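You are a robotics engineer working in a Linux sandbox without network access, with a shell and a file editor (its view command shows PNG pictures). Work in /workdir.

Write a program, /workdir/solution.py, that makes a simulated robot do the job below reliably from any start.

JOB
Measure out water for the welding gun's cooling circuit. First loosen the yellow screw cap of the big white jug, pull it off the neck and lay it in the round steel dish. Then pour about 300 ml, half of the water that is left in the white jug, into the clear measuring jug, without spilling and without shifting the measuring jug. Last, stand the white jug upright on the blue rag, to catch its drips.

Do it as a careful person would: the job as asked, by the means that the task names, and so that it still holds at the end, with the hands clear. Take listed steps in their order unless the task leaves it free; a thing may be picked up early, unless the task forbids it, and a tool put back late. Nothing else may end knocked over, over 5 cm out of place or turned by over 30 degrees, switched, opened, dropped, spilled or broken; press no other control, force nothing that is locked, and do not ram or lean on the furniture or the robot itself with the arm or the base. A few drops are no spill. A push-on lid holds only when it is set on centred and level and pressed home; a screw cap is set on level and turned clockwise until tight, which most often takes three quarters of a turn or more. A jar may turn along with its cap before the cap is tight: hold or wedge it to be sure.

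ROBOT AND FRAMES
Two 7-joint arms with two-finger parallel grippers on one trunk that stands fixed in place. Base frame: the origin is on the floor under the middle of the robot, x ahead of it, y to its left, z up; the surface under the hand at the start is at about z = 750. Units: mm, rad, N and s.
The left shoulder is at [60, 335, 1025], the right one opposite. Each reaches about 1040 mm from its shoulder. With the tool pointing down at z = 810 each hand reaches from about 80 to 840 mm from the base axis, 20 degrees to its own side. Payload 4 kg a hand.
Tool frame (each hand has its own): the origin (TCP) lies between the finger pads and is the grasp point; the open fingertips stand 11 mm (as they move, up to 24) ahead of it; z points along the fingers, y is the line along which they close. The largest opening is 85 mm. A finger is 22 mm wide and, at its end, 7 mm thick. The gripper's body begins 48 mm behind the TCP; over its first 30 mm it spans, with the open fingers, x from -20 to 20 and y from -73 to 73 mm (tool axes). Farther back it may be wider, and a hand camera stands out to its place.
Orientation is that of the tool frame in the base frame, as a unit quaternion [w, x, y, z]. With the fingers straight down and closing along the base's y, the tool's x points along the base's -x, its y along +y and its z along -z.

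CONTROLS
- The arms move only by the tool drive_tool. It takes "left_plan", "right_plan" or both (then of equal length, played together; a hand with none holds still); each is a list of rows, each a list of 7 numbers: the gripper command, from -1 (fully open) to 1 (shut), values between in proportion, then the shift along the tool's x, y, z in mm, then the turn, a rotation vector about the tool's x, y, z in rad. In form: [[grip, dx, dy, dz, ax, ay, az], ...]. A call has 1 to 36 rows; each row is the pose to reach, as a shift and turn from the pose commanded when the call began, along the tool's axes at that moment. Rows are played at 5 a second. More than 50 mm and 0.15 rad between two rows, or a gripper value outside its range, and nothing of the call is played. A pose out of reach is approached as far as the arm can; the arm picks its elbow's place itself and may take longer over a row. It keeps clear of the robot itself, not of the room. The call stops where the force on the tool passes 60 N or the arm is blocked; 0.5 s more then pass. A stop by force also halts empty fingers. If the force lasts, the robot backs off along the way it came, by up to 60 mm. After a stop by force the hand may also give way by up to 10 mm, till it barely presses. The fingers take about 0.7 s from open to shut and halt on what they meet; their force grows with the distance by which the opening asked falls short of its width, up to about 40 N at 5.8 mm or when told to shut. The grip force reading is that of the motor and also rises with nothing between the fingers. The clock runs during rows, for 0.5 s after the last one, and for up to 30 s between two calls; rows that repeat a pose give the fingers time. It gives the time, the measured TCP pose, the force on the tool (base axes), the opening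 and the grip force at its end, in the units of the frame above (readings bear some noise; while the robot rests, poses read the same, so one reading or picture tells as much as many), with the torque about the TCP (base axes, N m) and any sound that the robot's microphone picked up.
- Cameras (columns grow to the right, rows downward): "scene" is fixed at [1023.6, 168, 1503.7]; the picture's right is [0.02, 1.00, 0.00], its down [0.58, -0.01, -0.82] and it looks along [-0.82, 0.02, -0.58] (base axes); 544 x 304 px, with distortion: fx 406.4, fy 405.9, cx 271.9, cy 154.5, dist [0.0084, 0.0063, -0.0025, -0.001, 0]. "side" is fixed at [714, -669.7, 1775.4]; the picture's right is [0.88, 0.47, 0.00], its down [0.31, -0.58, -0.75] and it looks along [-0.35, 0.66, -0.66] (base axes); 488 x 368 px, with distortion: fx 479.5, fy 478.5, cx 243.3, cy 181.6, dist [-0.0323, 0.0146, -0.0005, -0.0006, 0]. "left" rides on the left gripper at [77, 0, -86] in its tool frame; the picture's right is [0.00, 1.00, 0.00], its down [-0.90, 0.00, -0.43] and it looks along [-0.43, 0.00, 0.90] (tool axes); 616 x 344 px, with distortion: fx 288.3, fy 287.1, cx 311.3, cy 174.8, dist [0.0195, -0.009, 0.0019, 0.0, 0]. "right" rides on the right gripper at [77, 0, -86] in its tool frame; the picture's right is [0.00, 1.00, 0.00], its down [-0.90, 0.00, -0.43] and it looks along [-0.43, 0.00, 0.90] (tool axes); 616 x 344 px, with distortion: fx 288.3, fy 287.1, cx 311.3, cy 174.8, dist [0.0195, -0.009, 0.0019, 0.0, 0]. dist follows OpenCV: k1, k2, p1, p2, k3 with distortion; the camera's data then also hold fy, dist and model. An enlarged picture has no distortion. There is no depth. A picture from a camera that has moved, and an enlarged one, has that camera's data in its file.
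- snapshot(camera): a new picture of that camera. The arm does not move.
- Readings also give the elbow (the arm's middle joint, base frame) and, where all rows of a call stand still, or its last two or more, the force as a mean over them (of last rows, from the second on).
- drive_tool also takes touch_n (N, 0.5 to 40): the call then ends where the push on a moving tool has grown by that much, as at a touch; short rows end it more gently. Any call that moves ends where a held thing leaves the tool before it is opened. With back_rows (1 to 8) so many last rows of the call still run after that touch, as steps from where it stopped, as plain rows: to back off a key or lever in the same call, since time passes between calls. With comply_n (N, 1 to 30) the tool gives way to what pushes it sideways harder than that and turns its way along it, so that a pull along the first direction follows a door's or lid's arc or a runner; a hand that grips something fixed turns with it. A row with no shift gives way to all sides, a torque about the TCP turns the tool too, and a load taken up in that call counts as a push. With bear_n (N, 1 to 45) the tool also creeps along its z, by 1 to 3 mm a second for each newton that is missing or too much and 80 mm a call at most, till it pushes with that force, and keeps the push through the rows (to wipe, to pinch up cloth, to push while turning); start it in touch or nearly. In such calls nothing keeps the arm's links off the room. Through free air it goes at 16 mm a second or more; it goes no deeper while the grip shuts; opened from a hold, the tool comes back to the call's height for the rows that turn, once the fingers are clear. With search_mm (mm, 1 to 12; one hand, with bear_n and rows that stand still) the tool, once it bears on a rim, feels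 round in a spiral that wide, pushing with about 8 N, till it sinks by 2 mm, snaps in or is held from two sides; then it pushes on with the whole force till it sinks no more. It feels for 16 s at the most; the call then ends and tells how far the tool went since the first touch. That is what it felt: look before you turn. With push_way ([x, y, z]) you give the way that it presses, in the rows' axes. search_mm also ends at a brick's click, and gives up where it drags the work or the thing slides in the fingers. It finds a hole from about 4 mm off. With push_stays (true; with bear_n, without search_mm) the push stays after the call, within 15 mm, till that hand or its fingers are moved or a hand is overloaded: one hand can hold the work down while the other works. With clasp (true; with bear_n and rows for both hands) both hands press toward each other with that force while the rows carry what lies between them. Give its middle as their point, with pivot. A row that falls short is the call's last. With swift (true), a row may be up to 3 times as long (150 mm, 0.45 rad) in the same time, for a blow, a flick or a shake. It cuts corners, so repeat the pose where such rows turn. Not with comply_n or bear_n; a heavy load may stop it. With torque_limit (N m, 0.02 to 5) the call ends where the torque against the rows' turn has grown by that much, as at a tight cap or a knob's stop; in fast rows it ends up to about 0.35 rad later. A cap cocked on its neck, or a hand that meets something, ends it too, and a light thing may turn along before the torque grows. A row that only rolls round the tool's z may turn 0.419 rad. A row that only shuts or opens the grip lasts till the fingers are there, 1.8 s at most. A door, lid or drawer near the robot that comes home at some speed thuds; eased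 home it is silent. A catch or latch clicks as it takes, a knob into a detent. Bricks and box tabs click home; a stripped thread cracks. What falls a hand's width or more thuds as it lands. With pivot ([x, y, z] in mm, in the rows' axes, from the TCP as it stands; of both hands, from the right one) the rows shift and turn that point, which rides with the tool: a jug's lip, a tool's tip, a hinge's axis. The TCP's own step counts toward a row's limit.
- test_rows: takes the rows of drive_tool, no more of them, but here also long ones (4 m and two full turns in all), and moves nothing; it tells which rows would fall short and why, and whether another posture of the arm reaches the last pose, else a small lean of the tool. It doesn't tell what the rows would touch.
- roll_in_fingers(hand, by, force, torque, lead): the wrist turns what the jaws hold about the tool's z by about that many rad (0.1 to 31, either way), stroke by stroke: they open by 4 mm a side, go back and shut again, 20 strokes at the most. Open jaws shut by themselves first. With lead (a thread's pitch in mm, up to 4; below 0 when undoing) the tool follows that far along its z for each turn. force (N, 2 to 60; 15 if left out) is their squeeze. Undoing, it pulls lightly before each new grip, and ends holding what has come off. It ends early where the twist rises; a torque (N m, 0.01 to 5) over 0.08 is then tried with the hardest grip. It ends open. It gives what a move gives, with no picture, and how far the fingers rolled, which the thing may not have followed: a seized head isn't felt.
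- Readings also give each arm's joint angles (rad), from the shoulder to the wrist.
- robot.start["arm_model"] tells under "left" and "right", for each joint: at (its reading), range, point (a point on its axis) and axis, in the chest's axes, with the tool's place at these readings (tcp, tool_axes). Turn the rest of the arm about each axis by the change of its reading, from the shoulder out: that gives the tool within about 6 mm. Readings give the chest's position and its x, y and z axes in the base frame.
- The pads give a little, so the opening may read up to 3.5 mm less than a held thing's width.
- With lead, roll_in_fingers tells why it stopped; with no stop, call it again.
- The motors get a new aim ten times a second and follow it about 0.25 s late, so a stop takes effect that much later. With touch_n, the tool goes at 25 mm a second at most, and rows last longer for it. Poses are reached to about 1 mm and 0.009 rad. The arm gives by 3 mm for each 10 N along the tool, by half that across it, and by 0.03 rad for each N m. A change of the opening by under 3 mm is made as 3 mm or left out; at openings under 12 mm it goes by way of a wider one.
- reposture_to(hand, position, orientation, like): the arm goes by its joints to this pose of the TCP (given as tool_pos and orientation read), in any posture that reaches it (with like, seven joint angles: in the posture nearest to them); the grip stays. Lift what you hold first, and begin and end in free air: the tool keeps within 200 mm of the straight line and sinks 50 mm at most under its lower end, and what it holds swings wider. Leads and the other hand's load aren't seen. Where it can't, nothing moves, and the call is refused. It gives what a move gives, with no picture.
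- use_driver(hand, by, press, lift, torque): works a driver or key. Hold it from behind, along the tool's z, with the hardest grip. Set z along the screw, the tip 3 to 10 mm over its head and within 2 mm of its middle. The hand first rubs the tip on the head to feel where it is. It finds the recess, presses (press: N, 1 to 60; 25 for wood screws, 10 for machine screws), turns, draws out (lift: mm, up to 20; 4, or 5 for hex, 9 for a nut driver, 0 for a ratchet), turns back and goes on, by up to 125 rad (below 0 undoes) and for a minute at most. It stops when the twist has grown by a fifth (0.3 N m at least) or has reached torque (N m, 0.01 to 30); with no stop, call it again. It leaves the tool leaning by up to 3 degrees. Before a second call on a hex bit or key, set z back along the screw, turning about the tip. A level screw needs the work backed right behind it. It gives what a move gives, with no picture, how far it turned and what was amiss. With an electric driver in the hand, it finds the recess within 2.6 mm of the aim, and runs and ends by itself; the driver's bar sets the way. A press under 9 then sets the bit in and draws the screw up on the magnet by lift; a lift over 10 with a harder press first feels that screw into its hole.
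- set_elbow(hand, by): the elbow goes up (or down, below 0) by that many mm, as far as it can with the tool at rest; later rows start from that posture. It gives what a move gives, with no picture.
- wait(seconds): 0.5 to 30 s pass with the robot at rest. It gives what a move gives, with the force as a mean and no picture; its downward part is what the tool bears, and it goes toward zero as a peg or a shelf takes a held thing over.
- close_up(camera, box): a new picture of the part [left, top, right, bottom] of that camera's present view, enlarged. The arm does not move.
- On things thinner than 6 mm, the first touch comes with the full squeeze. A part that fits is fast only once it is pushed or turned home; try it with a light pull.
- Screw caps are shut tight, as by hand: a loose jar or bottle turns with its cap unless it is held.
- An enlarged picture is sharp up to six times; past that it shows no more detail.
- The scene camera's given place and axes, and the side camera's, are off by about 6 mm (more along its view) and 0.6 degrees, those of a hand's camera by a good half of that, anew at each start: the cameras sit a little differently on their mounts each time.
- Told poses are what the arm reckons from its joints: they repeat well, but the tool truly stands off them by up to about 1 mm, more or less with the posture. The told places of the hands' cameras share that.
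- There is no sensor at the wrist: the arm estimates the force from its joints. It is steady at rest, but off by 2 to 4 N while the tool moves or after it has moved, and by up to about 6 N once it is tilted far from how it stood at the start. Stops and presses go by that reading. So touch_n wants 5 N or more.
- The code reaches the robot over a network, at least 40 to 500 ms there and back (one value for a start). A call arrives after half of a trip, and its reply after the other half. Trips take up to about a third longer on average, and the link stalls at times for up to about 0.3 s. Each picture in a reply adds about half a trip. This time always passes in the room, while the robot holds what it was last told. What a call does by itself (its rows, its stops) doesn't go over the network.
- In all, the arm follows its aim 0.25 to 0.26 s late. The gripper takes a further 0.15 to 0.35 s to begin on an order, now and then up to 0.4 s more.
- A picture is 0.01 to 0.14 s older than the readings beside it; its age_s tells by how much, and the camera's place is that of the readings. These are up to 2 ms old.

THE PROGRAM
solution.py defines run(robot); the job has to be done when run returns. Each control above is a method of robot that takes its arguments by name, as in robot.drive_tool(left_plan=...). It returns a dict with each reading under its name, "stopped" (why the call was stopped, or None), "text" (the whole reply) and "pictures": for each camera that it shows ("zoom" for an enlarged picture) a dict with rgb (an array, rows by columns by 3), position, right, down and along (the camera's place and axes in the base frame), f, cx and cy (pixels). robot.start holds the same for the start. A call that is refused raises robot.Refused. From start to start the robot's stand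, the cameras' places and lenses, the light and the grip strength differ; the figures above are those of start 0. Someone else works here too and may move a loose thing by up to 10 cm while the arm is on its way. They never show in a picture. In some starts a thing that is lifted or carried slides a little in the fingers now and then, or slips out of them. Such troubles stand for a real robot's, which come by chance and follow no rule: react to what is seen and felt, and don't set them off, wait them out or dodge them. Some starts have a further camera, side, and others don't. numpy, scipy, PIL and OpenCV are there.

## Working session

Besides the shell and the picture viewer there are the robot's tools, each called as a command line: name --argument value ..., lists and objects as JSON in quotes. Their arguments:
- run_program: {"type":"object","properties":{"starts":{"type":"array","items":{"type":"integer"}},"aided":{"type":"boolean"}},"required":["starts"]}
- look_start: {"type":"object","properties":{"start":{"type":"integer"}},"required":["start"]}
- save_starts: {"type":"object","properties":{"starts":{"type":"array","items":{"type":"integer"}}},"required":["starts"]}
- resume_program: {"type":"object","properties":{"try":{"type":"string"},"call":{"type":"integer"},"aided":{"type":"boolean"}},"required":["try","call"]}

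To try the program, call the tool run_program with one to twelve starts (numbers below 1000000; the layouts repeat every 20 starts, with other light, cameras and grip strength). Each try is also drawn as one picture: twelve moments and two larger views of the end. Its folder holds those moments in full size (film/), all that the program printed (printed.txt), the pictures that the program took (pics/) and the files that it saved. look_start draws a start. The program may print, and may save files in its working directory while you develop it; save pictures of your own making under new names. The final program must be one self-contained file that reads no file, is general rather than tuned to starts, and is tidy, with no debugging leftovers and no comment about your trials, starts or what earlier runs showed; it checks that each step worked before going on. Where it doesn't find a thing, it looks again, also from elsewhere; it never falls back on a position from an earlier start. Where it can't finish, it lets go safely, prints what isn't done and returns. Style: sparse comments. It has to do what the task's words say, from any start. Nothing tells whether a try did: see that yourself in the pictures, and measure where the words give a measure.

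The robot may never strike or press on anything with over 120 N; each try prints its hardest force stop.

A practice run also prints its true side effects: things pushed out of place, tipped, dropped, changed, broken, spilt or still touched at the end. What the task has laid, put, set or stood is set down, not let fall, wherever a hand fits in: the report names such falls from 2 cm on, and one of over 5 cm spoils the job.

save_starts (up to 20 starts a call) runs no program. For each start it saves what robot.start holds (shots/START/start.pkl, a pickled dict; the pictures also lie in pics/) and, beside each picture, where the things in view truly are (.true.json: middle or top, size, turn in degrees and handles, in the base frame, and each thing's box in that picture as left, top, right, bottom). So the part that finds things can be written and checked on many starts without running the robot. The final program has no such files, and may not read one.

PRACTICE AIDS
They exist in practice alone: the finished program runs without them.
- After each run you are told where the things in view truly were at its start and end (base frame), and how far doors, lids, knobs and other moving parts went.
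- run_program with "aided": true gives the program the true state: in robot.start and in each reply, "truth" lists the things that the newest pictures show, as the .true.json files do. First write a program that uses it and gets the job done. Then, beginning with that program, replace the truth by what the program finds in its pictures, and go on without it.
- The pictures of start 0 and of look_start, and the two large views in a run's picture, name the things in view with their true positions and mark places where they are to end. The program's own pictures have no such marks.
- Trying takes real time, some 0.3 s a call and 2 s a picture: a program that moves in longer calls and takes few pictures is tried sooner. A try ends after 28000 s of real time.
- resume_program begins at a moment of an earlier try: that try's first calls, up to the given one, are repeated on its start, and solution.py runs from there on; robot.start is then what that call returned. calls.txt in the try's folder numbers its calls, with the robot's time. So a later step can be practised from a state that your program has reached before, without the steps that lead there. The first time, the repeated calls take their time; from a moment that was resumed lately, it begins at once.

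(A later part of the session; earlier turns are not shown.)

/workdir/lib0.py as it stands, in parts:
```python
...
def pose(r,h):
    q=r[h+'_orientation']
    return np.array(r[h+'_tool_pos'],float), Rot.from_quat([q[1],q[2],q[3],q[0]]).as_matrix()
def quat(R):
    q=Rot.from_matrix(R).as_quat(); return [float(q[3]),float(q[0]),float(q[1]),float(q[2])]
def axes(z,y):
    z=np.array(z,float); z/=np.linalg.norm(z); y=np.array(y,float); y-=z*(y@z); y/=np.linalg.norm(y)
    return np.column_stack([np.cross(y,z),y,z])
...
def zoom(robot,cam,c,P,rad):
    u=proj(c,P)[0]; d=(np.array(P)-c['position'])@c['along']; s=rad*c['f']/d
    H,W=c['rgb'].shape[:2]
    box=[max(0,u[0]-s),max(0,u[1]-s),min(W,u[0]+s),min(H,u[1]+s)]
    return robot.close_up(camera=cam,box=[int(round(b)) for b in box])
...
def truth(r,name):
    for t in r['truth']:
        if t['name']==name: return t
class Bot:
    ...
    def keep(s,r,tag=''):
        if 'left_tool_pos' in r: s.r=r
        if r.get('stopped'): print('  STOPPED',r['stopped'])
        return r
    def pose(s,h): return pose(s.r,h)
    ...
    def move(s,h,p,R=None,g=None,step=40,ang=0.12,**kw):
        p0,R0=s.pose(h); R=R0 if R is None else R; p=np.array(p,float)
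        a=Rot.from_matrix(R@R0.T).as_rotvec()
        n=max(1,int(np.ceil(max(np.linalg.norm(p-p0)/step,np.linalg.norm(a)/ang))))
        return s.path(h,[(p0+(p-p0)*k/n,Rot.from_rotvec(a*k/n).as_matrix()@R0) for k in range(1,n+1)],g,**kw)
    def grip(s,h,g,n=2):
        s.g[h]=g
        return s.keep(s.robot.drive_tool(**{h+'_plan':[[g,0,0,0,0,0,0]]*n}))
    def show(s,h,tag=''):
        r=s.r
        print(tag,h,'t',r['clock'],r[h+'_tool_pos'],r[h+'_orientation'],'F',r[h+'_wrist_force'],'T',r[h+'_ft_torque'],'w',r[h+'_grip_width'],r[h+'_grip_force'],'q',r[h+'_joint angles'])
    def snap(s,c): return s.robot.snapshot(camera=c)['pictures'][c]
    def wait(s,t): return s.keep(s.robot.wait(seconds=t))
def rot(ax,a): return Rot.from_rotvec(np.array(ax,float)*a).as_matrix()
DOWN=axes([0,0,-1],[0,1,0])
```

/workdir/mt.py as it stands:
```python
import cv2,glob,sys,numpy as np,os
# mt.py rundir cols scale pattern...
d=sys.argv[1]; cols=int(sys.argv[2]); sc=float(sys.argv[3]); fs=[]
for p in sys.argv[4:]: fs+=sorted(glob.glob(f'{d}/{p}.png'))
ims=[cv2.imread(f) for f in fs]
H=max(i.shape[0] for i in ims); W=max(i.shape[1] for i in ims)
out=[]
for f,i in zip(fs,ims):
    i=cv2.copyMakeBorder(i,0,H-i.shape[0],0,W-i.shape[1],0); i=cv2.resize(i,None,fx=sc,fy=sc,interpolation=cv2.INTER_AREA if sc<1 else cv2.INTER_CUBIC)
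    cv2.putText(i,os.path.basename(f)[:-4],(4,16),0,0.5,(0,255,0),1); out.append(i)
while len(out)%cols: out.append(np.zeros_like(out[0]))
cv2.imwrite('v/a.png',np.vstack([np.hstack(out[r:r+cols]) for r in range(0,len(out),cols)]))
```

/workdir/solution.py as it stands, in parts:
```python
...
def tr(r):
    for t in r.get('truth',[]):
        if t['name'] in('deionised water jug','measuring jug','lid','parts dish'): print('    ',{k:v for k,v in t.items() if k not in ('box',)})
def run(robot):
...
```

View /workdir/v/a.png

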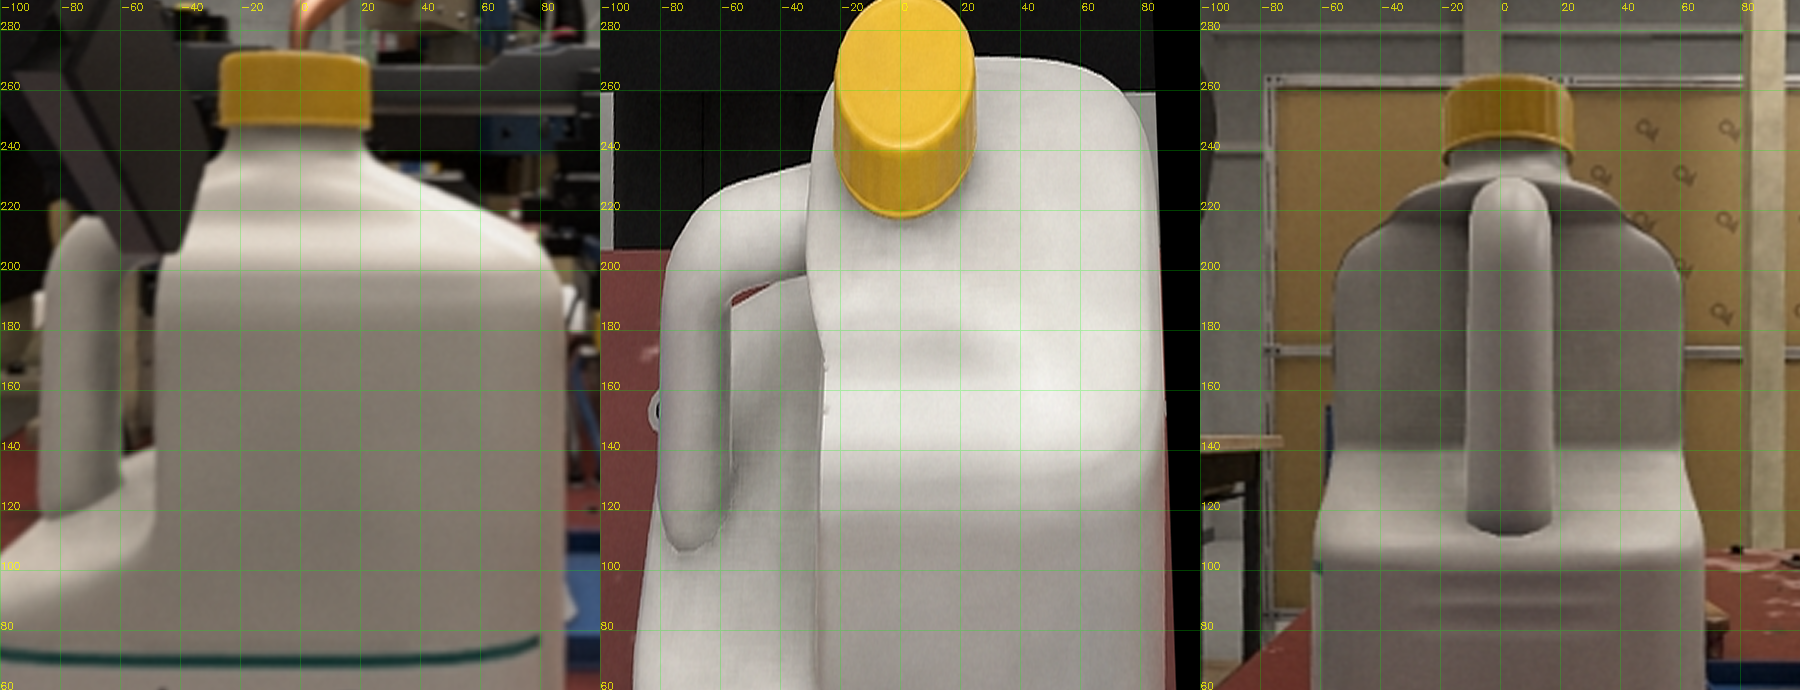

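```bash
cd /workdir; cat >> lib0.py <<'E'
def tr(r,names=('deionised water jug','measuring jug','lid')):
    for t in r.get('truth',[]):
        if t['name'] in names: print('    ',{k:v for k,v in t.items() if k not in ('box','size')})
def az(d): return np.array([np.cos(np.radians(d)),np.sin(np.radians(d)),0.])
Z=np.array([0,0,1.])
def jugR(head,tilt=0):
    u=az(head); return np.column_stack([u,np.cross(Z,u),Z])@rot([0,1,0],np.radians(tilt))
def graspR(delta,pitch):
    d=az(-90+delta); p=np.radians(pitch)
    return axes(d*np.cos(p)-Z*np.sin(p),np.cross(Z,d))
E
cat > e4.py <<'E'
def run(robot):
    s=robot.start; b=Bot(robot)
    J=np.array(truth(s,'deionised water jug')['centre']); J[2]=750
    HEAD=150
    b.move('right',[J[0]-30,J[1]-270,1150]); b.show('right')
    RJ=jugR(HEAD); RG=RJ@graspR(25,15); print(RG)
    G=J+RJ@np.array([-70,0,168.]); d=RG[:,2]*[1,1,0]; d/=np.linalg.norm(d)
    r=b.keep(robot.reposture_to(hand='right',position=(G-190*d+[0,0,170]).tolist(),orientation=quat(RG),like=[0,0.7,-0.3,1.9,-1.5,1.0,-0.3])); b.show('right')
    b.move('right',G-130*d,RG); b.show('right')
    b.move('left',[J[0],J[1],1100],DOWN)
    b.move('left',[J[0],J[1],1013],DOWN,step=20); b.grip('left',1); b.show('left')
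    b.move('left',[J[0],J[1],1013],rot(Z,np.radians(HEAD-90))@DOWN,ang=0.08); b.show('left'); tr(robot.snapshot(camera='right'))
    b.move('right',G-60*d,RG,g=0.1,step=15); b.show('right'); b.snap('right')
    b.move('right',G,RG,step=4,touch_n=8); b.show('right'); tr(robot.snapshot(camera='right'))
    b.grip('right',1); b.show('right'); tr(robot.snapshot(camera='right'))
    for cam in ['scene','side']:
        r=zoom(robot,cam,s['pictures'][cam],G,110)
    r=b.keep(robot.roll_in_fingers(hand='left',by=-12,force=30,torque=2.0,lead=-3)); print(r['text'][-120:]); b.show('left'); b.show('right')
    tr(robot.snapshot(camera='right'))
    D=np.array([420,580,750.])
    p,R=b.pose('left')
    b.move('left',p+[0,0,60],step=15); b.show('left')
    b.move('left',[D[0],D[1],1050],DOWN); b.show('left')
    b.move('left',[D[0],D[1],800],DOWN)
    b.move('left',[D[0],D[1],750],DOWN,step=4,touch_n=6); b.show('left')
    b.grip('left',-0.7)
    b.move('left',[D[0],D[1],950],DOWN,g=-1)
    RL=axes([0,-1,-0.85],[1,0,0])
    b.move('left',[430,560,950],RL); b.show('left'); b.snap('left')
    b.wait(1); b.show('right')
    p,R0=b.pose('right')
    b.move('right',p+[0,0,30],step=8); b.wait(1); b.show('right'); tr(robot.snapshot(camera='right'))
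    b.move('right',p+[0,0,100],step=15); b.wait(1); b.show('right'); tr(robot.snapshot(camera='right'))
    def at(head,th,lip):
        T=jugR(head,th); return np.array(lip)+T@np.array([-89,0,-100.]),T@graspR(25,15)
    b.move('right',*at(125,0,[440,150,1130]),step=15,ang=0.05); b.wait(1); b.show('right'); tr(robot.snapshot(camera='right'))
    for th,lip in ((30,[440,230,1120]),(60,[440,320,1080]),(80,[445,375,1020])):
        b.move('right',*at(125,th,lip),step=15,ang=0.05); b.wait(1); b.show('right'); tr(robot.snapshot(camera='right'),['deionised water jug']); tr(robot.snapshot(camera='left'))
E
cat lib0.py e4.py > solution.py
```

```text
(no output)
```

run_program --starts '[1]' --aided true

```text
start 1: the program ran to its end; ended at 99 s after 48 calls; force stops 0; side effects: water jug tipped; water jug is still touched; picture: runs/005_start1/film.png
truly, at the start (base frame, mm): deionised water jug middle [450.0, 100.0, 884.0], turned -90.0 degrees; measuring jug middle [445.0, 380.0, 822.0], turned 0.0 degrees; shop rag middle [413.0, -142.0, 753.0], its own corners [[316.0, -48.0, 753.0], [317.0, -233.0, 753.0], [503.0, -233.0, 755.0], [503.0, -48.0, 753.0]], 100% lying open; lid middle [450.0, 100.0, 1010.0], turned -90.0 degrees; marker pen middle [568.0, -140.0, 759.0], turned -95.0 degrees; reinforcing bracket middle [610.0, 42.0, 775.0], turned -83.0 degrees; worn electrode cap middle [630.0, -35.0, 761.0], turned -90.0 degrees
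truly, at the end (base frame, mm): deionised water jug middle [519.0, 260.0, 1017.0], turned -36.0 degrees; measuring jug middle [445.0, 380.0, 822.0], turned 0.0 degrees; shop rag middle [413.0, -142.0, 753.0], its own corners [[316.0, -48.0, 753.0], [317.0, -233.0, 753.0], [503.0, -233.0, 755.0], [503.0, -48.0, 753.0]], 100% lying open; lid middle [421.0, 581.0, 775.0], turned -90.0 degrees; parts dish middle [420.0, 580.0, 771.0], turned -90.0 degrees; wire brush middle [575.0, 470.0, 770.0], turned -86.0 degrees; green cooling water valve middle [560.0, 805.0, 832.0], turned to 0.0 degrees (shut 0.0, open 90.0); reinforcing bracket middle [606.0, 258.0, 775.0], turned -86.0 degrees; reinforcing bracket middle [610.0, 186.0, 775.0], turned -96.0 degrees; blue bracket tray middle [610.0, 150.0, 759.0], turned -90.0 degrees; reinforcing bracket middle [606.0, 114.0, 775.0], turned -88.0 degrees; reinforcing bracket middle [610.0, 42.0, 775.0], turned -83.0 degrees
truly, parts that move: yellow toggle lever turns from 0 (shut) to 60 (open) degrees: -0.1 at the start, -0.1 to -0.1 on the way, -0.1 at the end; blue air valve turns from 0 (shut) to 90 (open) degrees: 0 at the start, 0 to 0 on the way, 0 at the end; green cooling water valve turns from 0 (shut) to 90 (open) degrees: 0 at the start, 0 to 0 on the way, 0 at the end
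0], 'yaw': 0.0, 'tilt': 0, 'foot_top_z': [750.0, 895.0], 'handles': [[525.0, 380.0, 830.0]]}
     {'name': 'lid', 'centre': [421.0, 581.0, 775.0], 'yaw': -90.0, 'tilt': 0, 'foot_top_z': [764.0, 786.0]}
 right t 87.1 [513.4, 125.3, 1078.4] [0.529, -0.538, 0.65, 0.09] F [0.4, 0.1, -9.0] T [0.43, -0.45, -0.25] w 24.1 33.5 q [0.709, 0.323, -0.026, 1.997, -2.78, 0.325, 0.243]
     {'name': 'deionised water jug', 'centre': [486.0, 155.0, 1013.0], 'yaw': -51.0, 'tilt': 33, 'foot_top_z': [850.0, 1176.0], 'handles': [[514.0, 126.0, 1080.0]]}
     {'name': 'deionised water jug', 'centre': [486.0, 155.0, 1013.0], 'yaw': -51.0, 'tilt': 32, 'foot_top_z': [850.0, 1176.0], 'handles': [[514.0, 126.0, 1081.0]]}
     {'name': 'measuring jug', 'centre': [445.0, 380.0, 822.0], 'yaw': 0.0, 'tilt': 0, 'foot_top_z': [750.0, 895.0], 'handles': [[525.0, 380.0, 830.0]]}
     {'name': 'lid', 'centre': [421.0, 581.0, 775.0], 'yaw': -90.0, 'tilt': 0, 'foot_top_z': [764.0, 786.0]}
 right t 93.1 [515.0, 212.8, 1107.0] [-0.492, 0.647, -0.568, 0.132] F [0.7, -0.8, -6.7] T [0.59, 0.04, -0.26] w 24.1 33.6 q [1.569, 0.518, 0.799, 1.651, -2.815, -0.103, 0.349]
     {'name': 'deionised water jug', 'centre': [509.0, 212.0, 1030.0], 'yaw': -49.0, 'tilt': 62, 'foot_top_z': [888.0, 1172.0], 'handles': [[514.0, 214.0, 1108.0]]}
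     {'name': 'deionised water jug', 'centre': [509.0, 212.0, 1030.0], 'yaw': -49.0, 'tilt': 62, 'foot_top_z': [888.0, 1172.0], 'handles': [[514.0, 214.0, 1108.0]]}
     {'name': 'measuring jug', 'centre': [445.0, 380.0, 822.0], 'yaw': 0.0, 'tilt': 0, 'foot_top_z': [750.0, 895.0], 'handles': [[525.0, 380.0, 830.0]]}
     {'name': 'lid', 'centre': [421.0, 581.0, 775.0], 'yaw': -90.0, 'tilt': 0, 'foot_top_z': [764.0, 786.0]}
 right t 98.2 [509.7, 282.7, 1090.5] [-0.451, 0.694, -0.491, 0.274] F [2.3, 0.6, -6.9] T [0.85, 0.32, -0.2] w 24.1 33.9 q [1.641, 0.749, 0.826, 1.381, -2.581, -0.368, 0.244]
     {'name': 'deionised water jug', 'centre': [519.0, 260.0, 1017.0], 'yaw': -36.0, 'tilt': 81, 'foot_top_z': [909.0, 1124.0], 'handles': [[509.0, 284.0, 1091.0]]}
     {'name': 'deionised water jug', 'centre': [519.0, 260.0, 1017.0], 'yaw': -36.0, 'tilt': 81, 'foot_top_z': [909.0, 1125.0], 'handles': [[509.0, 284.0, 1091.0]]}
     {'name': 'measuring jug', 'centre': [445.0, 380.0, 822.0], 'yaw': 0.0, 'tilt': 0, 'foot_top_z': [750.0, 895.0], 'handles': [[525.0, 380.0, 830.0]]}
     {'name': 'lid', 'centre': [421.0, 581.0, 775.0], 'yaw': -90.0, 'tilt': 0, 'foot_top_z': [764.0, 786.0]}
```

```bash
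cd /workdir; grep -v "measuring jug\|parts dish\|'lid'" runs/005_start1/printed.txt | cut -c1-200 | head -40; cat runs/005_start1/calls.txt | tr '\n' ';'; ls runs/005_start1/pics | grep png | tr '\n' ' '; python3 mt.py runs/005_start1/pics 3 0.8 '0[1-2][0-9]_right'  '*zoom' '0[4-9][0-9]_left'
```

```text
 right t 2.3 [420.2, -169.6, 1150.1] [0.001, -0.001, 1.0, 0.0] F [2.4, 2.1, 0.4] T [-0.28, 0.38, 0.06] w 85.3 0.1 q [0.456, 0.192, 0.052, 1.311, -0.009, 1.641, 2.738]
[[-2.25575661e-02 -9.96194698e-01  8.41859828e-02]
 [-2.57834160e-01  8.71557427e-02  9.62250187e-01]
 [-9.65925826e-01  4.54747729e-18 -2.58819045e-01]]
 right t 14.1 [493.6, -124.1, 1087.8] [0.451, -0.536, 0.584, 0.411] F [-0.1, 1.4, -1.4] T [0.52, -0.59, -0.15] w 85.3 0.1 q [-0.278, 0.501, -0.073, 1.885, -1.279, 1.443, -0.759]
 right t 16.0 [498.7, -64.6, 917.8] [0.448, -0.535, 0.585, 0.413] F [1.5, -0.3, 0.7] T [0.35, -0.52, 0.33] w 85.3 0.1 q [-0.168, 0.874, -0.124, 1.97, -1.459, 1.234, -0.325]
 left t 22.3 [449.8, 99.7, 1013.3] [0.0, 0.0, 1.0, 0.0] F [0.9, 0.2, -0.4] T [0.01, 0.13, 0.11] w 47.6 31.7 q [1.059, 0.436, 0.798, 1.524, -0.318, 1.316, 2.913]
 left t 25.9 [449.8, 99.7, 1013.2] [0.0, -0.496, 0.868, 0.001] F [-0.5, 0.7, 2.8] T [0.0, -0.04, -0.2] w 47.6 31.5 q [1.192, 0.508, 1.049, 1.527, -0.445, 1.367, 1.997]
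     {'name': 'deionised water jug', 'centre': [450.0, 100.0, 884.0], 'yaw': -31.0, 'tilt': 0, 'foot_top_z': [750.0, 1018.0], 'handles': [[510.0, 65.0, 921.0]]}
 right t 28.3 [504.9, 5.1, 917.8] [0.447, -0.536, 0.586, 0.412] F [0.6, 0.2, 0.6] T [0.23, -0.75, -0.07] w 38.0 0.0 q [-0.042, 0.885, -0.185, 1.946, -1.597, 1.134, -0.33]
 right t 32.8 [510.3, 65.7, 917.9] [0.45, -0.537, 0.582, 0.413] F [-0.4, 0.2, 0.2] T [0.42, -0.78, -0.02] w 38.0 0.0 q [0.065, 0.908, -0.234, 1.892, -1.707, 1.058, -0.328]
     {'name': 'deionised water jug', 'centre': [450.0, 100.0, 884.0], 'yaw': -31.0, 'tilt': 0, 'foot_top_z': [750.0, 1018.0], 'handles': [[510.0, 65.0, 921.0]]}
 right t 34.9 [509.7, 65.5, 918.1] [0.45, -0.536, 0.582, 0.413] F [-2.3, 0.4, 0.6] T [0.43, -0.9, 0.06] w 24.1 33.2 q [0.065, 0.906, -0.234, 1.894, -1.705, 1.059, -0.33]
     {'name': 'deionised water jug', 'centre': [450.0, 100.0, 884.0], 'yaw': -30.0, 'tilt': 0, 'foot_top_z': [750.0, 1018.0], 'handles': [[510.0, 65.0, 921.0]]}
  STOPPED it has come off its thread and is still held
0.0, 1.0, 0.0], [0.0, 0.0, 1.0]]
fingers rolled: -5.236
strokes: 2
stopped: it has come off its thread and is still held
 left t 48.8 [450.9, 99.8, 1021.5] [0.0, 0.002, 1.0, -0.002] F [0.2, 0.2, 0.3] T [-0.05, 0.0, 0.1] w 47.6 31.1 q [1.326, 0.724, 1.503, 1.513, -0.726, 1.571, -2.983]
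 right t 48.8 [510.4, 65.1, 917.9] [0.449, -0.536, 0.583, 0.413] F [1.0, 2.1, 2.5] T [0.15, -0.86, 0.24] w 24.1 33.5 q [0.065, 0.906, -0.234, 1.892, -1.705, 1.058, -0.333]
     {'name': 'deionised water jug', 'centre': [451.0, 99.0, 884.0], 'yaw': -30.0, 'tilt': 0, 'foot_top_z': [750.0, 1018.0], 'handles': [[511.0, 65.0, 921.0]]}
 left t 51.0 [450.6, 100.1, 1081.9] [-0.001, 0.002, 1.0, -0.002] F [-1.0, 0.2, -0.7] T [-0.08, -0.22, 0.02] w 47.6 31.4 q [1.307, 0.665, 1.524, 1.358, -0.675, 1.71, -3.046]
 left t 54.4 [418.6, 580.2, 1050.1] [-0.001, -0.002, 1.0, 0.001] F [0.5, 0.3, 0.0] T [-0.01, 0.1, 0.01] w 47.6 31.7 q [0.178, 0.527, 1.292, 1.496, -0.504, 1.497, -2.032]
  STOPPED stopped in row 6 (left hand): the force on the tool changed by as much as was asked; the commanded pose now lies on the row's line, as far along as the tool got
 left t 58.8 [420.6, 580.5, 785.5] [0.001, 0.002, 1.0, 0.0] F [-0.7, 0.2, 0.6] T [-0.05, -0.01, 0.04] w 47.6 32.2 q [-0.002, 0.867, 0.967, 1.897, -0.925, 0.904, -1.696]
 left t 66.5 [430.1, 560.8, 950.6] [0.295, 0.643, 0.641, -0.298] F [-0.7, 0.8, -1.9] T [-0.27, -0.15, 0.12] w 85.3 0.1 q [-0.668, 0.89, 0.48, 1.215, -0.731, 1.939, -0.387]
 right t 68.8 [510.3, 65.1, 917.9] [0.448, -0.536, 0.584, 0.414] F [0.7, 1.6, 0.7] T [0.71, -0.55, 0.19] w 24.1 33.6 q [0.065, 0.906, -0.234, 1.892, -1.702, 1.058, -0.339]
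 right t 72.3 [510.6, 64.9, 947.4] [0.45, -0.535, 0.583, 0.414] F [2.2, 0.1, -8.6] T [0.41, -0.96, 0.22] w 24.1 33.5 q [0.058, 0.841, -0.241, 1.895, -1.682, 1.054, -0.401]
     {'name': 'deionised water jug', 'centre': [450.0, 97.0, 911.0], 'yaw': -28.0, 'tilt': 2, 'foot_top_z': [774.0, 1049.0], 'handles': [[511.0, 65.0, 950.0]]}
 right t 76.5 [510.5, 65.5, 1018.0] [0.449, -0.537, 0.583, 0.413] F [0.3, -1.6, -9.8] T [0.48, -0.95, -0.14] w 24.1 33.0 q [0.051, 0.684, -0.251, 1.873, -1.613, 1.042, -0.604]
     {'name': 'deionised water jug', 'centre': [450.0, 96.0, 982.0], 'yaw': -28.0, 'tilt': 3, 'foot_top_z': [843.0, 1120.0], 'handles': [[511.0, 65.0, 1020.0]]}
 right t 81.5 [490.6, 77.1, 1030.3] [0.525, -0.397, 0.689, 0.303] F [2.8, 0.3, -7.5] T [-0.07, -0.65, 0.13] w 24.1 34.0 q [0.302, 0.487, -0.241, 2.248, -2.517, 0.89, -0.152]
     {'name': 'deionised water jug', 'centre': [448.0, 129.0, 993.0], 'yaw': -52.0, 'tilt': 4, 'foot_top_z': [852.0, 1134.0], 'handles': [[491.0, 77.0, 1033.0]]}
 right t 87.1 [513.4, 125.3, 1078.4] [0.529, -0.538, 0.65, 0.09] F [0.4, 0.1, -9.0] T [0.43, -0.45, -0.25] w 24.1 33.5 q [0.709, 0.323, -0.026, 1.997, -2.78, 0.325, 0.243]
     {'name': 'deionised water jug', 'centre': [486.0, 155.0, 1013.0], 'yaw': -51.0, 'tilt': 33, 'foot_top_z': [850.0, 1176.0], 'handles': [[514.0, 126.0, 1080.0]]}
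     {'name': 'deionised water jug', 'centre': [486.0, 155.0, 1013.0], 'yaw': -51.0, 'tilt': 32, 'foot_top_z': [850.0, 1176.0], 'handles': [[514.0, 126.0, 1081.0]]}
 right t 93.1 [515.0, 212.8, 1107.0] [-0.492, 0.647, -0.568, 0.132] F [0.7, -0.8, -6.7] T [0.59, 0.04, -0.26] w 24.1 33.6 q [1.569, 0.518, 0.799, 1.651, -2.815, -0.103, 0.349]
     {'name': 'deionised water jug', 'centre': [509.0, 212.0, 1030.0], 'yaw': -49.0, 'tilt': 62, 'foot_top_z': [888.0, 1172.0], 'handles': [[514.0, 214.0, 1108.0]]}
     {'name': 'deionised water jug', 'centre': [509.0, 212.0, 1030.0], 'yaw': -49.0, 'tilt': 62, 'foot_top_z': [888.0, 1172.0], 'handles': [[514.0, 214.0, 1108.0]]}
1 2.3 s drive_tool;2 14.1 s reposture_to;3 16.0 s drive_tool;4 18.2 s drive_tool;5 20.0 s drive_tool;6 22.3 s drive_tool;7 25.9 s drive_tool;8 26.2 s snapshot;9 28.3 s drive_tool;10 28.6 s snapshot;11 32.8 s drive_tool;12 33.1 s snapshot;13 34.9 s drive_tool;14 35.3 s snapshot;15 35.8 s close_up;16 36.3 s close_up;17 48.8 s roll_in_fingers;18 49.1 s snapshot;19 51.0 s drive_tool;20 54.4 s drive_tool;21 56.8 s drive_tool;22 58.8 s drive_tool;23 60.7 s drive_tool;24 62.6 s drive_tool;25 66.5 s drive_tool;26 66.8 s snapshot;27 68.8 s wait;28 70.5 s drive_tool;29 72.3 s wait;30 72.7 s snapshot;31 74.7 s drive_tool;32 76.5 s wait;33 76.8 s snapshot;34 79.7 s drive_tool;35 81.5 s wait;36 81.8 s snapshot;37 85.2 s drive_tool;38 87.1 s wait;39 87.4 s snapshot;40 88.0 s snapshot;41 91.3 s drive_tool;42 93.1 s wait;43 93.5 s snapshot;44 94.0 s snapshot;45 96.4 s drive_tool;46 98.2 s wait;47 98.5 s snapshot;48 99.1 s snapshot;000_left.png 000_right.png 000_scene.png 000_side.png 011_right.png 013_right.png 016_right.png 018_right.png 019_zoom.png 020_zoom.png 023_right.png 034_left.png 039_right.png 042_right.png 046_right.png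 050_right.png 051_left.png 055_right.png 056_left.png 060_right.png 061_left.png 
```

View /workdir/v/a.png

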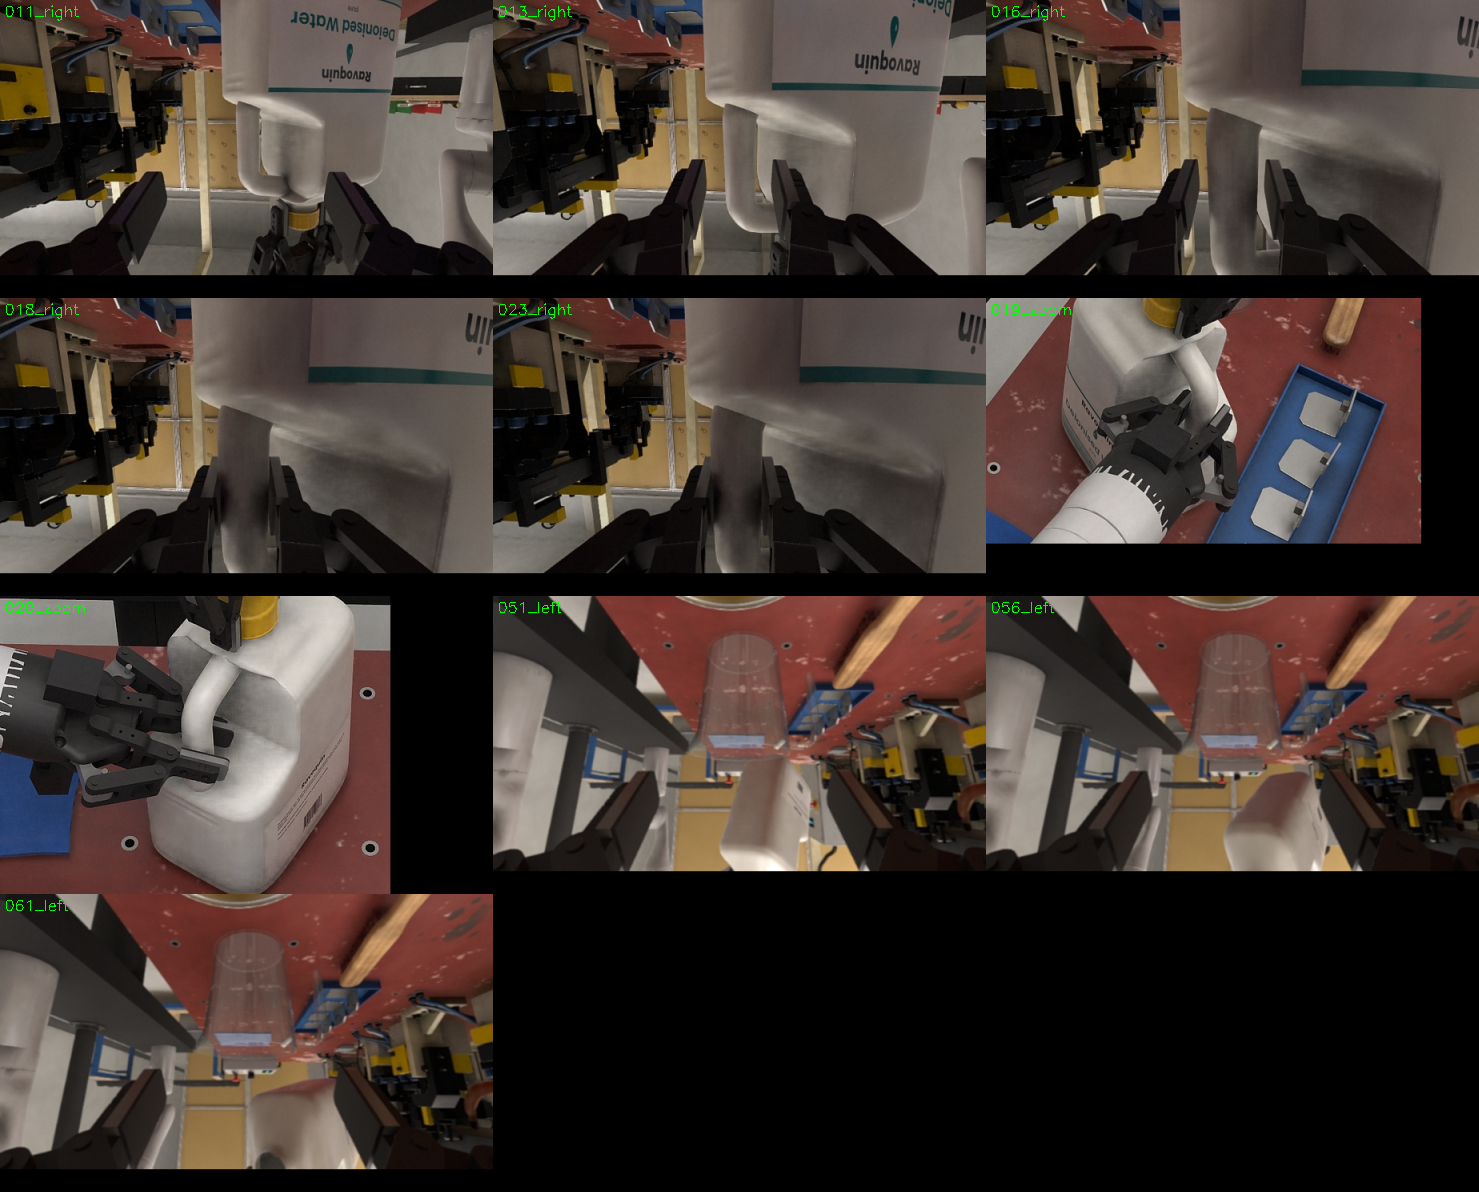

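```bash
cd /workdir; cat > e5.py <<'E'
def run(robot):
    s=robot.start; b=Bot(robot)
    def at(head,th,lip):
        T=jugR(head,th); return np.array(lip)+T@np.array([-89,0,-100.]),T@graspR(25,15)
    b.move('left',[430,540,990]); 
    for th in range(86,140,4):
        h=np.interp(th,[80,90,100,115,130],[105,88,72,55,45])
        b.move('right',*at(125,th,[448,375,895+h]),step=5,ang=0.02); r=robot.snapshot(camera='left'); b.wait(3); b.show('right',th); r=robot.snapshot(camera='left'); tr(r,['deionised water jug','measuring jug'])
        print([l for l in b.r['text'].split('\n') if 'sound' in l], [k for k in b.r if not k.startswith(('left','right','chest'))])
E
cat lib0.py e5.py > solution.py
```

```text
(no output)
```

resume_program --try "runs/005_start1" --call 46 --aided true

```text
start 1: the program ran to its end; ended at 191 s after 57 calls; force stops 0; side effects: water jug tipped; water jug is still touched; picture: runs/006_start1/film.png
truly, at the start (base frame, mm): deionised water jug middle [450.0, 100.0, 884.0], turned -90.0 degrees; measuring jug middle [445.0, 380.0, 822.0], turned 0.0 degrees; shop rag middle [413.0, -142.0, 753.0], its own corners [[316.0, -48.0, 753.0], [317.0, -233.0, 753.0], [503.0, -233.0, 755.0], [503.0, -48.0, 753.0]], 100% lying open; lid middle [450.0, 100.0, 1010.0], turned -90.0 degrees; marker pen middle [568.0, -140.0, 759.0], turned -95.0 degrees; reinforcing bracket middle [610.0, 42.0, 775.0], turned -83.0 degrees; worn electrode cap middle [630.0, -35.0, 761.0], turned -90.0 degrees
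truly, at the end (base frame, mm): deionised water jug middle [491.0, 306.0, 1050.0], turned 121.0 degrees; measuring jug middle [445.0, 380.0, 822.0], turned 0.0 degrees; shop rag middle [413.0, -142.0, 753.0], its own corners [[316.0, -48.0, 753.0], [317.0, -233.0, 753.0], [503.0, -233.0, 755.0], [503.0, -48.0, 753.0]], 100% lying open; lid middle [421.0, 581.0, 775.0], turned -90.0 degrees; parts dish middle [420.0, 580.0, 771.0], turned -90.0 degrees; wire brush middle [575.0, 470.0, 770.0], turned -86.0 degrees; green cooling water valve middle [560.0, 805.0, 832.0], turned to 0.0 degrees (shut 0.0, open 90.0); reinforcing bracket middle [606.0, 258.0, 775.0], turned -86.0 degrees; reinforcing bracket middle [610.0, 186.0, 775.0], turned -96.0 degrees; blue bracket tray middle [610.0, 150.0, 759.0], turned -90.0 degrees; reinforcing bracket middle [606.0, 114.0, 775.0], turned -88.0 degrees
truly, parts that move: yellow toggle lever turns from 0 (shut) to 60 (open) degrees: -0.1 at the start, -0.1 to -0.1 on the way, -0.1 at the end; blue air valve turns from 0 (shut) to 90 (open) degrees: 0 at the start, 0 to 0 on the way, 0 at the end; green cooling water valve turns from 0 (shut) to 90 (open) degrees: 0 at the start, 0 to 0 on the way, 0 at the end
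.0], 'yaw': 119.0, 'tilt': 123, 'foot_top_z': [889.0, 1179.0], 'handles': [[468.0, 346.0, 1073.0]]}
     {'name': 'measuring jug', 'centre': [445.0, 380.0, 822.0], 'yaw': 0.0, 'tilt': 0, 'foot_top_z': [750.0, 895.0], 'handles': [[525.0, 380.0, 830.0]]}
[] ['stopped', 'text', 'clock', 'truth', 'pictures']
126 right t 171.2 [464.6, 351.2, 1073.5] [-0.299, 0.72, -0.266, 0.567] F [2.8, -0.8, -0.5] T [0.63, 0.61, -0.27] w 24.1 33.8 q [1.63, 1.054, 0.574, 0.955, -2.1, -0.988, 0.469]
     {'name': 'deionised water jug', 'centre': [500.0, 292.0, 1039.0], 'yaw': 119.0, 'tilt': 127, 'foot_top_z': [890.0, 1189.0], 'handles': [[464.0, 353.0, 1073.0]]}
     {'name': 'measuring jug', 'centre': [445.0, 380.0, 822.0], 'yaw': 0.0, 'tilt': 0, 'foot_top_z': [750.0, 895.0], 'handles': [[525.0, 380.0, 830.0]]}
[] ['stopped', 'text', 'clock', 'truth', 'pictures']
130 right t 177.7 [459.1, 359.4, 1072.5] [-0.288, 0.716, -0.242, 0.588] F [3.6, -2.1, 0.0] T [0.66, 0.57, 0.07] w 24.1 34.0 q [1.635, 1.089, 0.578, 0.92, -2.08, -1.016, 0.508]
     {'name': 'deionised water jug', 'centre': [496.0, 298.0, 1043.0], 'yaw': 121.0, 'tilt': 131, 'foot_top_z': [890.0, 1195.0], 'handles': [[459.0, 361.0, 1071.0]]}
     {'name': 'measuring jug', 'centre': [445.0, 380.0, 822.0], 'yaw': 0.0, 'tilt': 0, 'foot_top_z': [750.0, 895.0], 'handles': [[525.0, 380.0, 830.0]]}
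[] ['stopped', 'text', 'clock', 'truth', 'pictures']
134 right t 184.4 [453.9, 366.4, 1073.8] [-0.269, 0.714, -0.218, 0.609] F [2.3, -0.6, 1.3] T [0.61, 0.66, -0.18] w 24.1 33.8 q [1.635, 1.122, 0.572, 0.866, -2.07, -1.059, 0.579]
     {'name': 'deionised water jug', 'centre': [492.0, 304.0, 1049.0], 'yaw': 120.0, 'tilt': 135, 'foot_top_z': [894.0, 1205.0], 'handles': [[453.0, 368.0, 1072.0]]}
     {'name': 'measuring jug', 'centre': [445.0, 380.0, 822.0], 'yaw': 0.0, 'tilt': 0, 'foot_top_z': [750.0, 895.0], 'handles': [[525.0, 380.0, 830.0]]}
[] ['stopped', 'text', 'clock', 'truth', 'pictures']
138 right t 190.6 [452.7, 368.9, 1073.4] [-0.265, 0.712, -0.213, 0.614] F [2.1, -0.1, 2.4] T [0.5, 0.76, -0.53] w 24.1 34.1 q [1.635, 1.131, 0.572, 0.85, -2.068, -1.07, 0.595]
     {'name': 'deionised water jug', 'centre': [491.0, 306.0, 1050.0], 'yaw': 121.0, 'tilt': 136, 'foot_top_z': [894.0, 1206.0], 'handles': [[452.0, 370.0, 1072.0]]}
     {'name': 'measuring jug', 'centre': [445.0, 380.0, 822.0], 'yaw': 0.0, 'tilt': 0, 'foot_top_z': [750.0, 895.0], 'handles': [[525.0, 380.0, 830.0]]}
[] ['stopped', 'text', 'clock', 'truth', 'pictures']
```

```bash
cd /workdir; grep  "right t\|deion\|STOP" runs/006_start1/printed.txt | cut -c1-190 | sed "s/'name': 'deionised water jug', //"; ls runs/006_start1/pics | grep png | tr '\n' ' '; python3 - <<'E'
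import cv2,glob,numpy as np
fs=sorted(glob.glob('runs/006_start1/pics/*_left.png'))[-28:]
ims=[cv2.imread(f)[::-1,::-1][:,190:430] for f in fs]
cv2.imwrite('v/a.png',np.vstack([np.hstack(ims[r:r+7]) for r in range(0,28,7)]))
E
```

```text
86 right t 105.8 [508.8, 287.4, 1071.8] [-0.43, 0.703, -0.47, 0.316] F [1.5, 0.1, -5.7] T [0.68, 0.53, -0.26] w 24.1 33.3 q [1.655, 0.81, 0.827, 1.349, -2.519, -0.422, 0.222]
     {'centre': [522.0, 259.0, 1001.0], 'yaw': -7.0, 'tilt': 87, 'foot_top_z': [906.0, 1097.0], 'handles': [[508.0, 289.0, 1072.0]]}
90 right t 112.3 [505.1, 293.5, 1072.2] [-0.421, 0.71, -0.449, 0.342] F [2.4, -0.5, -3.9] T [0.77, 0.81, -0.13] w 24.1 33.5 q [1.641, 0.819, 0.768, 1.321, -2.391, -0.485, 0.169]
     {'centre': [521.0, 261.0, 1004.0], 'yaw': 51.0, 'tilt': 91, 'foot_top_z': [913.0, 1095.0], 'handles': [[504.0, 295.0, 1072.0]]}
94 right t 118.8 [502.4, 298.3, 1072.1] [-0.411, 0.713, -0.43, 0.372] F [2.5, 0.4, -6.5] T [0.84, 0.56, -0.27] w 24.1 34.1 q [1.632, 0.836, 0.723, 1.288, -2.304, -0.553, 0.152]
     {'centre': [522.0, 262.0, 1007.0], 'yaw': 95.0, 'tilt': 95, 'foot_top_z': [907.0, 1107.0], 'handles': [[502.0, 300.0, 1072.0]]}
98 right t 125.5 [497.3, 304.2, 1072.7] [-0.399, 0.719, -0.409, 0.396] F [3.1, -0.7, -4.6] T [0.71, 0.72, -0.02] w 24.1 34.2 q [1.639, 0.859, 0.714, 1.255, -2.288, -0.604, 0.192]
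     {'centre': [519.0, 265.0, 1010.0], 'yaw': 106.0, 'tilt': 99, 'foot_top_z': [902.0, 1118.0], 'handles': [[497.0, 306.0, 1073.0]]}
102 right t 132.0 [493.3, 309.9, 1072.3] [-0.385, 0.721, -0.39, 0.424] F [3.2, -0.9, -4.8] T [0.7, 0.64, -0.32] w 24.1 33.5 q [1.621, 0.874, 0.649, 1.216, -2.215, -0.684, 0.197]
     {'centre': [517.0, 266.0, 1013.0], 'yaw': 111.0, 'tilt': 103, 'foot_top_z': [897.0, 1129.0], 'handles': [[493.0, 312.0, 1072.0]]}
106 right t 138.5 [489.6, 316.6, 1073.3] [-0.371, 0.723, -0.373, 0.447] F [3.2, -1.7, -3.8] T [0.81, 0.98, 0.14] w 24.1 34.0 q [1.623, 0.902, 0.639, 1.171, -2.208, -0.737, 0.244]
     {'centre': [516.0, 270.0, 1017.0], 'yaw': 114.0, 'tilt': 107, 'foot_top_z': [894.0, 1140.0], 'handles': [[489.0, 318.0, 1073.0]]}
110 right t 145.0 [484.1, 322.2, 1073.7] [-0.361, 0.724, -0.349, 0.474] F [3.7, -1.2, -3.5] T [0.63, 0.76, -0.11] w 24.1 34.2 q [1.62, 0.92, 0.595, 1.15, -2.131, -0.792, 0.25]
     {'centre': [513.0, 273.0, 1022.0], 'yaw': 117.0, 'tilt': 111, 'foot_top_z': [892.0, 1151.0], 'handles': [[483.0, 324.0, 1073.0]]}
114 right t 151.5 [479.3, 330.1, 1072.9] [-0.345, 0.725, -0.328, 0.498] F [2.7, -1.3, -2.0] T [0.69, 0.58, -0.1] w 24.1 34.4 q [1.621, 0.953, 0.585, 1.098, -2.128, -0.846, 0.309]
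     {'centre': [510.0, 278.0, 1025.0], 'yaw': 118.0, 'tilt': 115, 'foot_top_z': [889.0, 1161.0], 'handles': [[479.0, 332.0, 1072.0]]}
118 right t 158.1 [475.5, 336.8, 1073.7] [-0.329, 0.726, -0.309, 0.519] F [1.6, -0.2, -0.5] T [0.53, 0.97, -0.13] w 24.1 34.1 q [1.62, 0.983, 0.576, 1.047, -2.126, -0.897, 0.37]
     {'centre': [507.0, 282.0, 1030.0], 'yaw': 118.0, 'tilt': 119, 'foot_top_z': [889.0, 1171.0], 'handles': [[475.0, 338.0, 1073.0]]}
122 right t 164.6 [469.1, 344.3, 1073.7] [-0.318, 0.721, -0.288, 0.543] F [2.4, -0.4, -1.8] T [0.48, 0.51, -0.16] w 24.1 33.3 q [1.63, 1.021, 0.579, 1.005, -2.108, -0.941, 0.405]
     {'centre': [503.0, 287.0, 1034.0], 'yaw': 119.0, 'tilt': 123, 'foot_top_z': [889.0, 1179.0], 'handles': [[468.0, 346.0, 1073.0]]}
126 right t 171.2 [464.6, 351.2, 1073.5] [-0.299, 0.72, -0.266, 0.567] F [2.8, -0.8, -0.5] T [0.63, 0.61, -0.27] w 24.1 33.8 q [1.63, 1.054, 0.574, 0.955, -2.1, -0.988, 0.469]
     {'centre': [500.0, 292.0, 1039.0], 'yaw': 119.0, 'tilt': 127, 'foot_top_z': [890.0, 1189.0], 'handles': [[464.0, 353.0, 1073.0]]}
130 right t 177.7 [459.1, 359.4, 1072.5] [-0.288, 0.716, -0.242, 0.588] F [3.6, -2.1, 0.0] T [0.66, 0.57, 0.07] w 24.1 34.0 q [1.635, 1.089, 0.578, 0.92, -2.08, -1.016, 0.508]
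     {'centre': [496.0, 298.0, 1043.0], 'yaw': 121.0, 'tilt': 131, 'foot_top_z': [890.0, 1195.0], 'handles': [[459.0, 361.0, 1071.0]]}
134 right t 184.4 [453.9, 366.4, 1073.8] [-0.269, 0.714, -0.218, 0.609] F [2.3, -0.6, 1.3] T [0.61, 0.66, -0.18] w 24.1 33.8 q [1.635, 1.122, 0.572, 0.866, -2.07, -1.059, 0.579]
     {'centre': [492.0, 304.0, 1049.0], 'yaw': 120.0, 'tilt': 135, 'foot_top_z': [894.0, 1205.0], 'handles': [[453.0, 368.0, 1072.0]]}
138 right t 190.6 [452.7, 368.9, 1073.4] [-0.265, 0.712, -0.213, 0.614] F [2.1, -0.1, 2.4] T [0.5, 0.76, -0.53] w 24.1 34.1 q [1.635, 1.131, 0.572, 0.85, -2.068, -1.07, 0.595]
     {'centre': [491.0, 306.0, 1050.0], 'yaw': 121.0, 'tilt': 136, 'foot_top_z': [894.0, 1206.0], 'handles': [[452.0, 370.0, 1072.0]]}
064_left.png 066_left.png 069_left.png 071_left.png 074_left.png 076_left.png 079_left.png 081_left.png 084_left.png 086_left.png 088_left.png 091_left.png 093_left.png 096_left.png 098_left.png 100_left.png 103_left.png 105_left.png 107_left.png 110_left.png 112_left.png 114_left.png 117_left.png 119_left.png 121_left.png 124_left.png 126_left.png 128_left.png 
```

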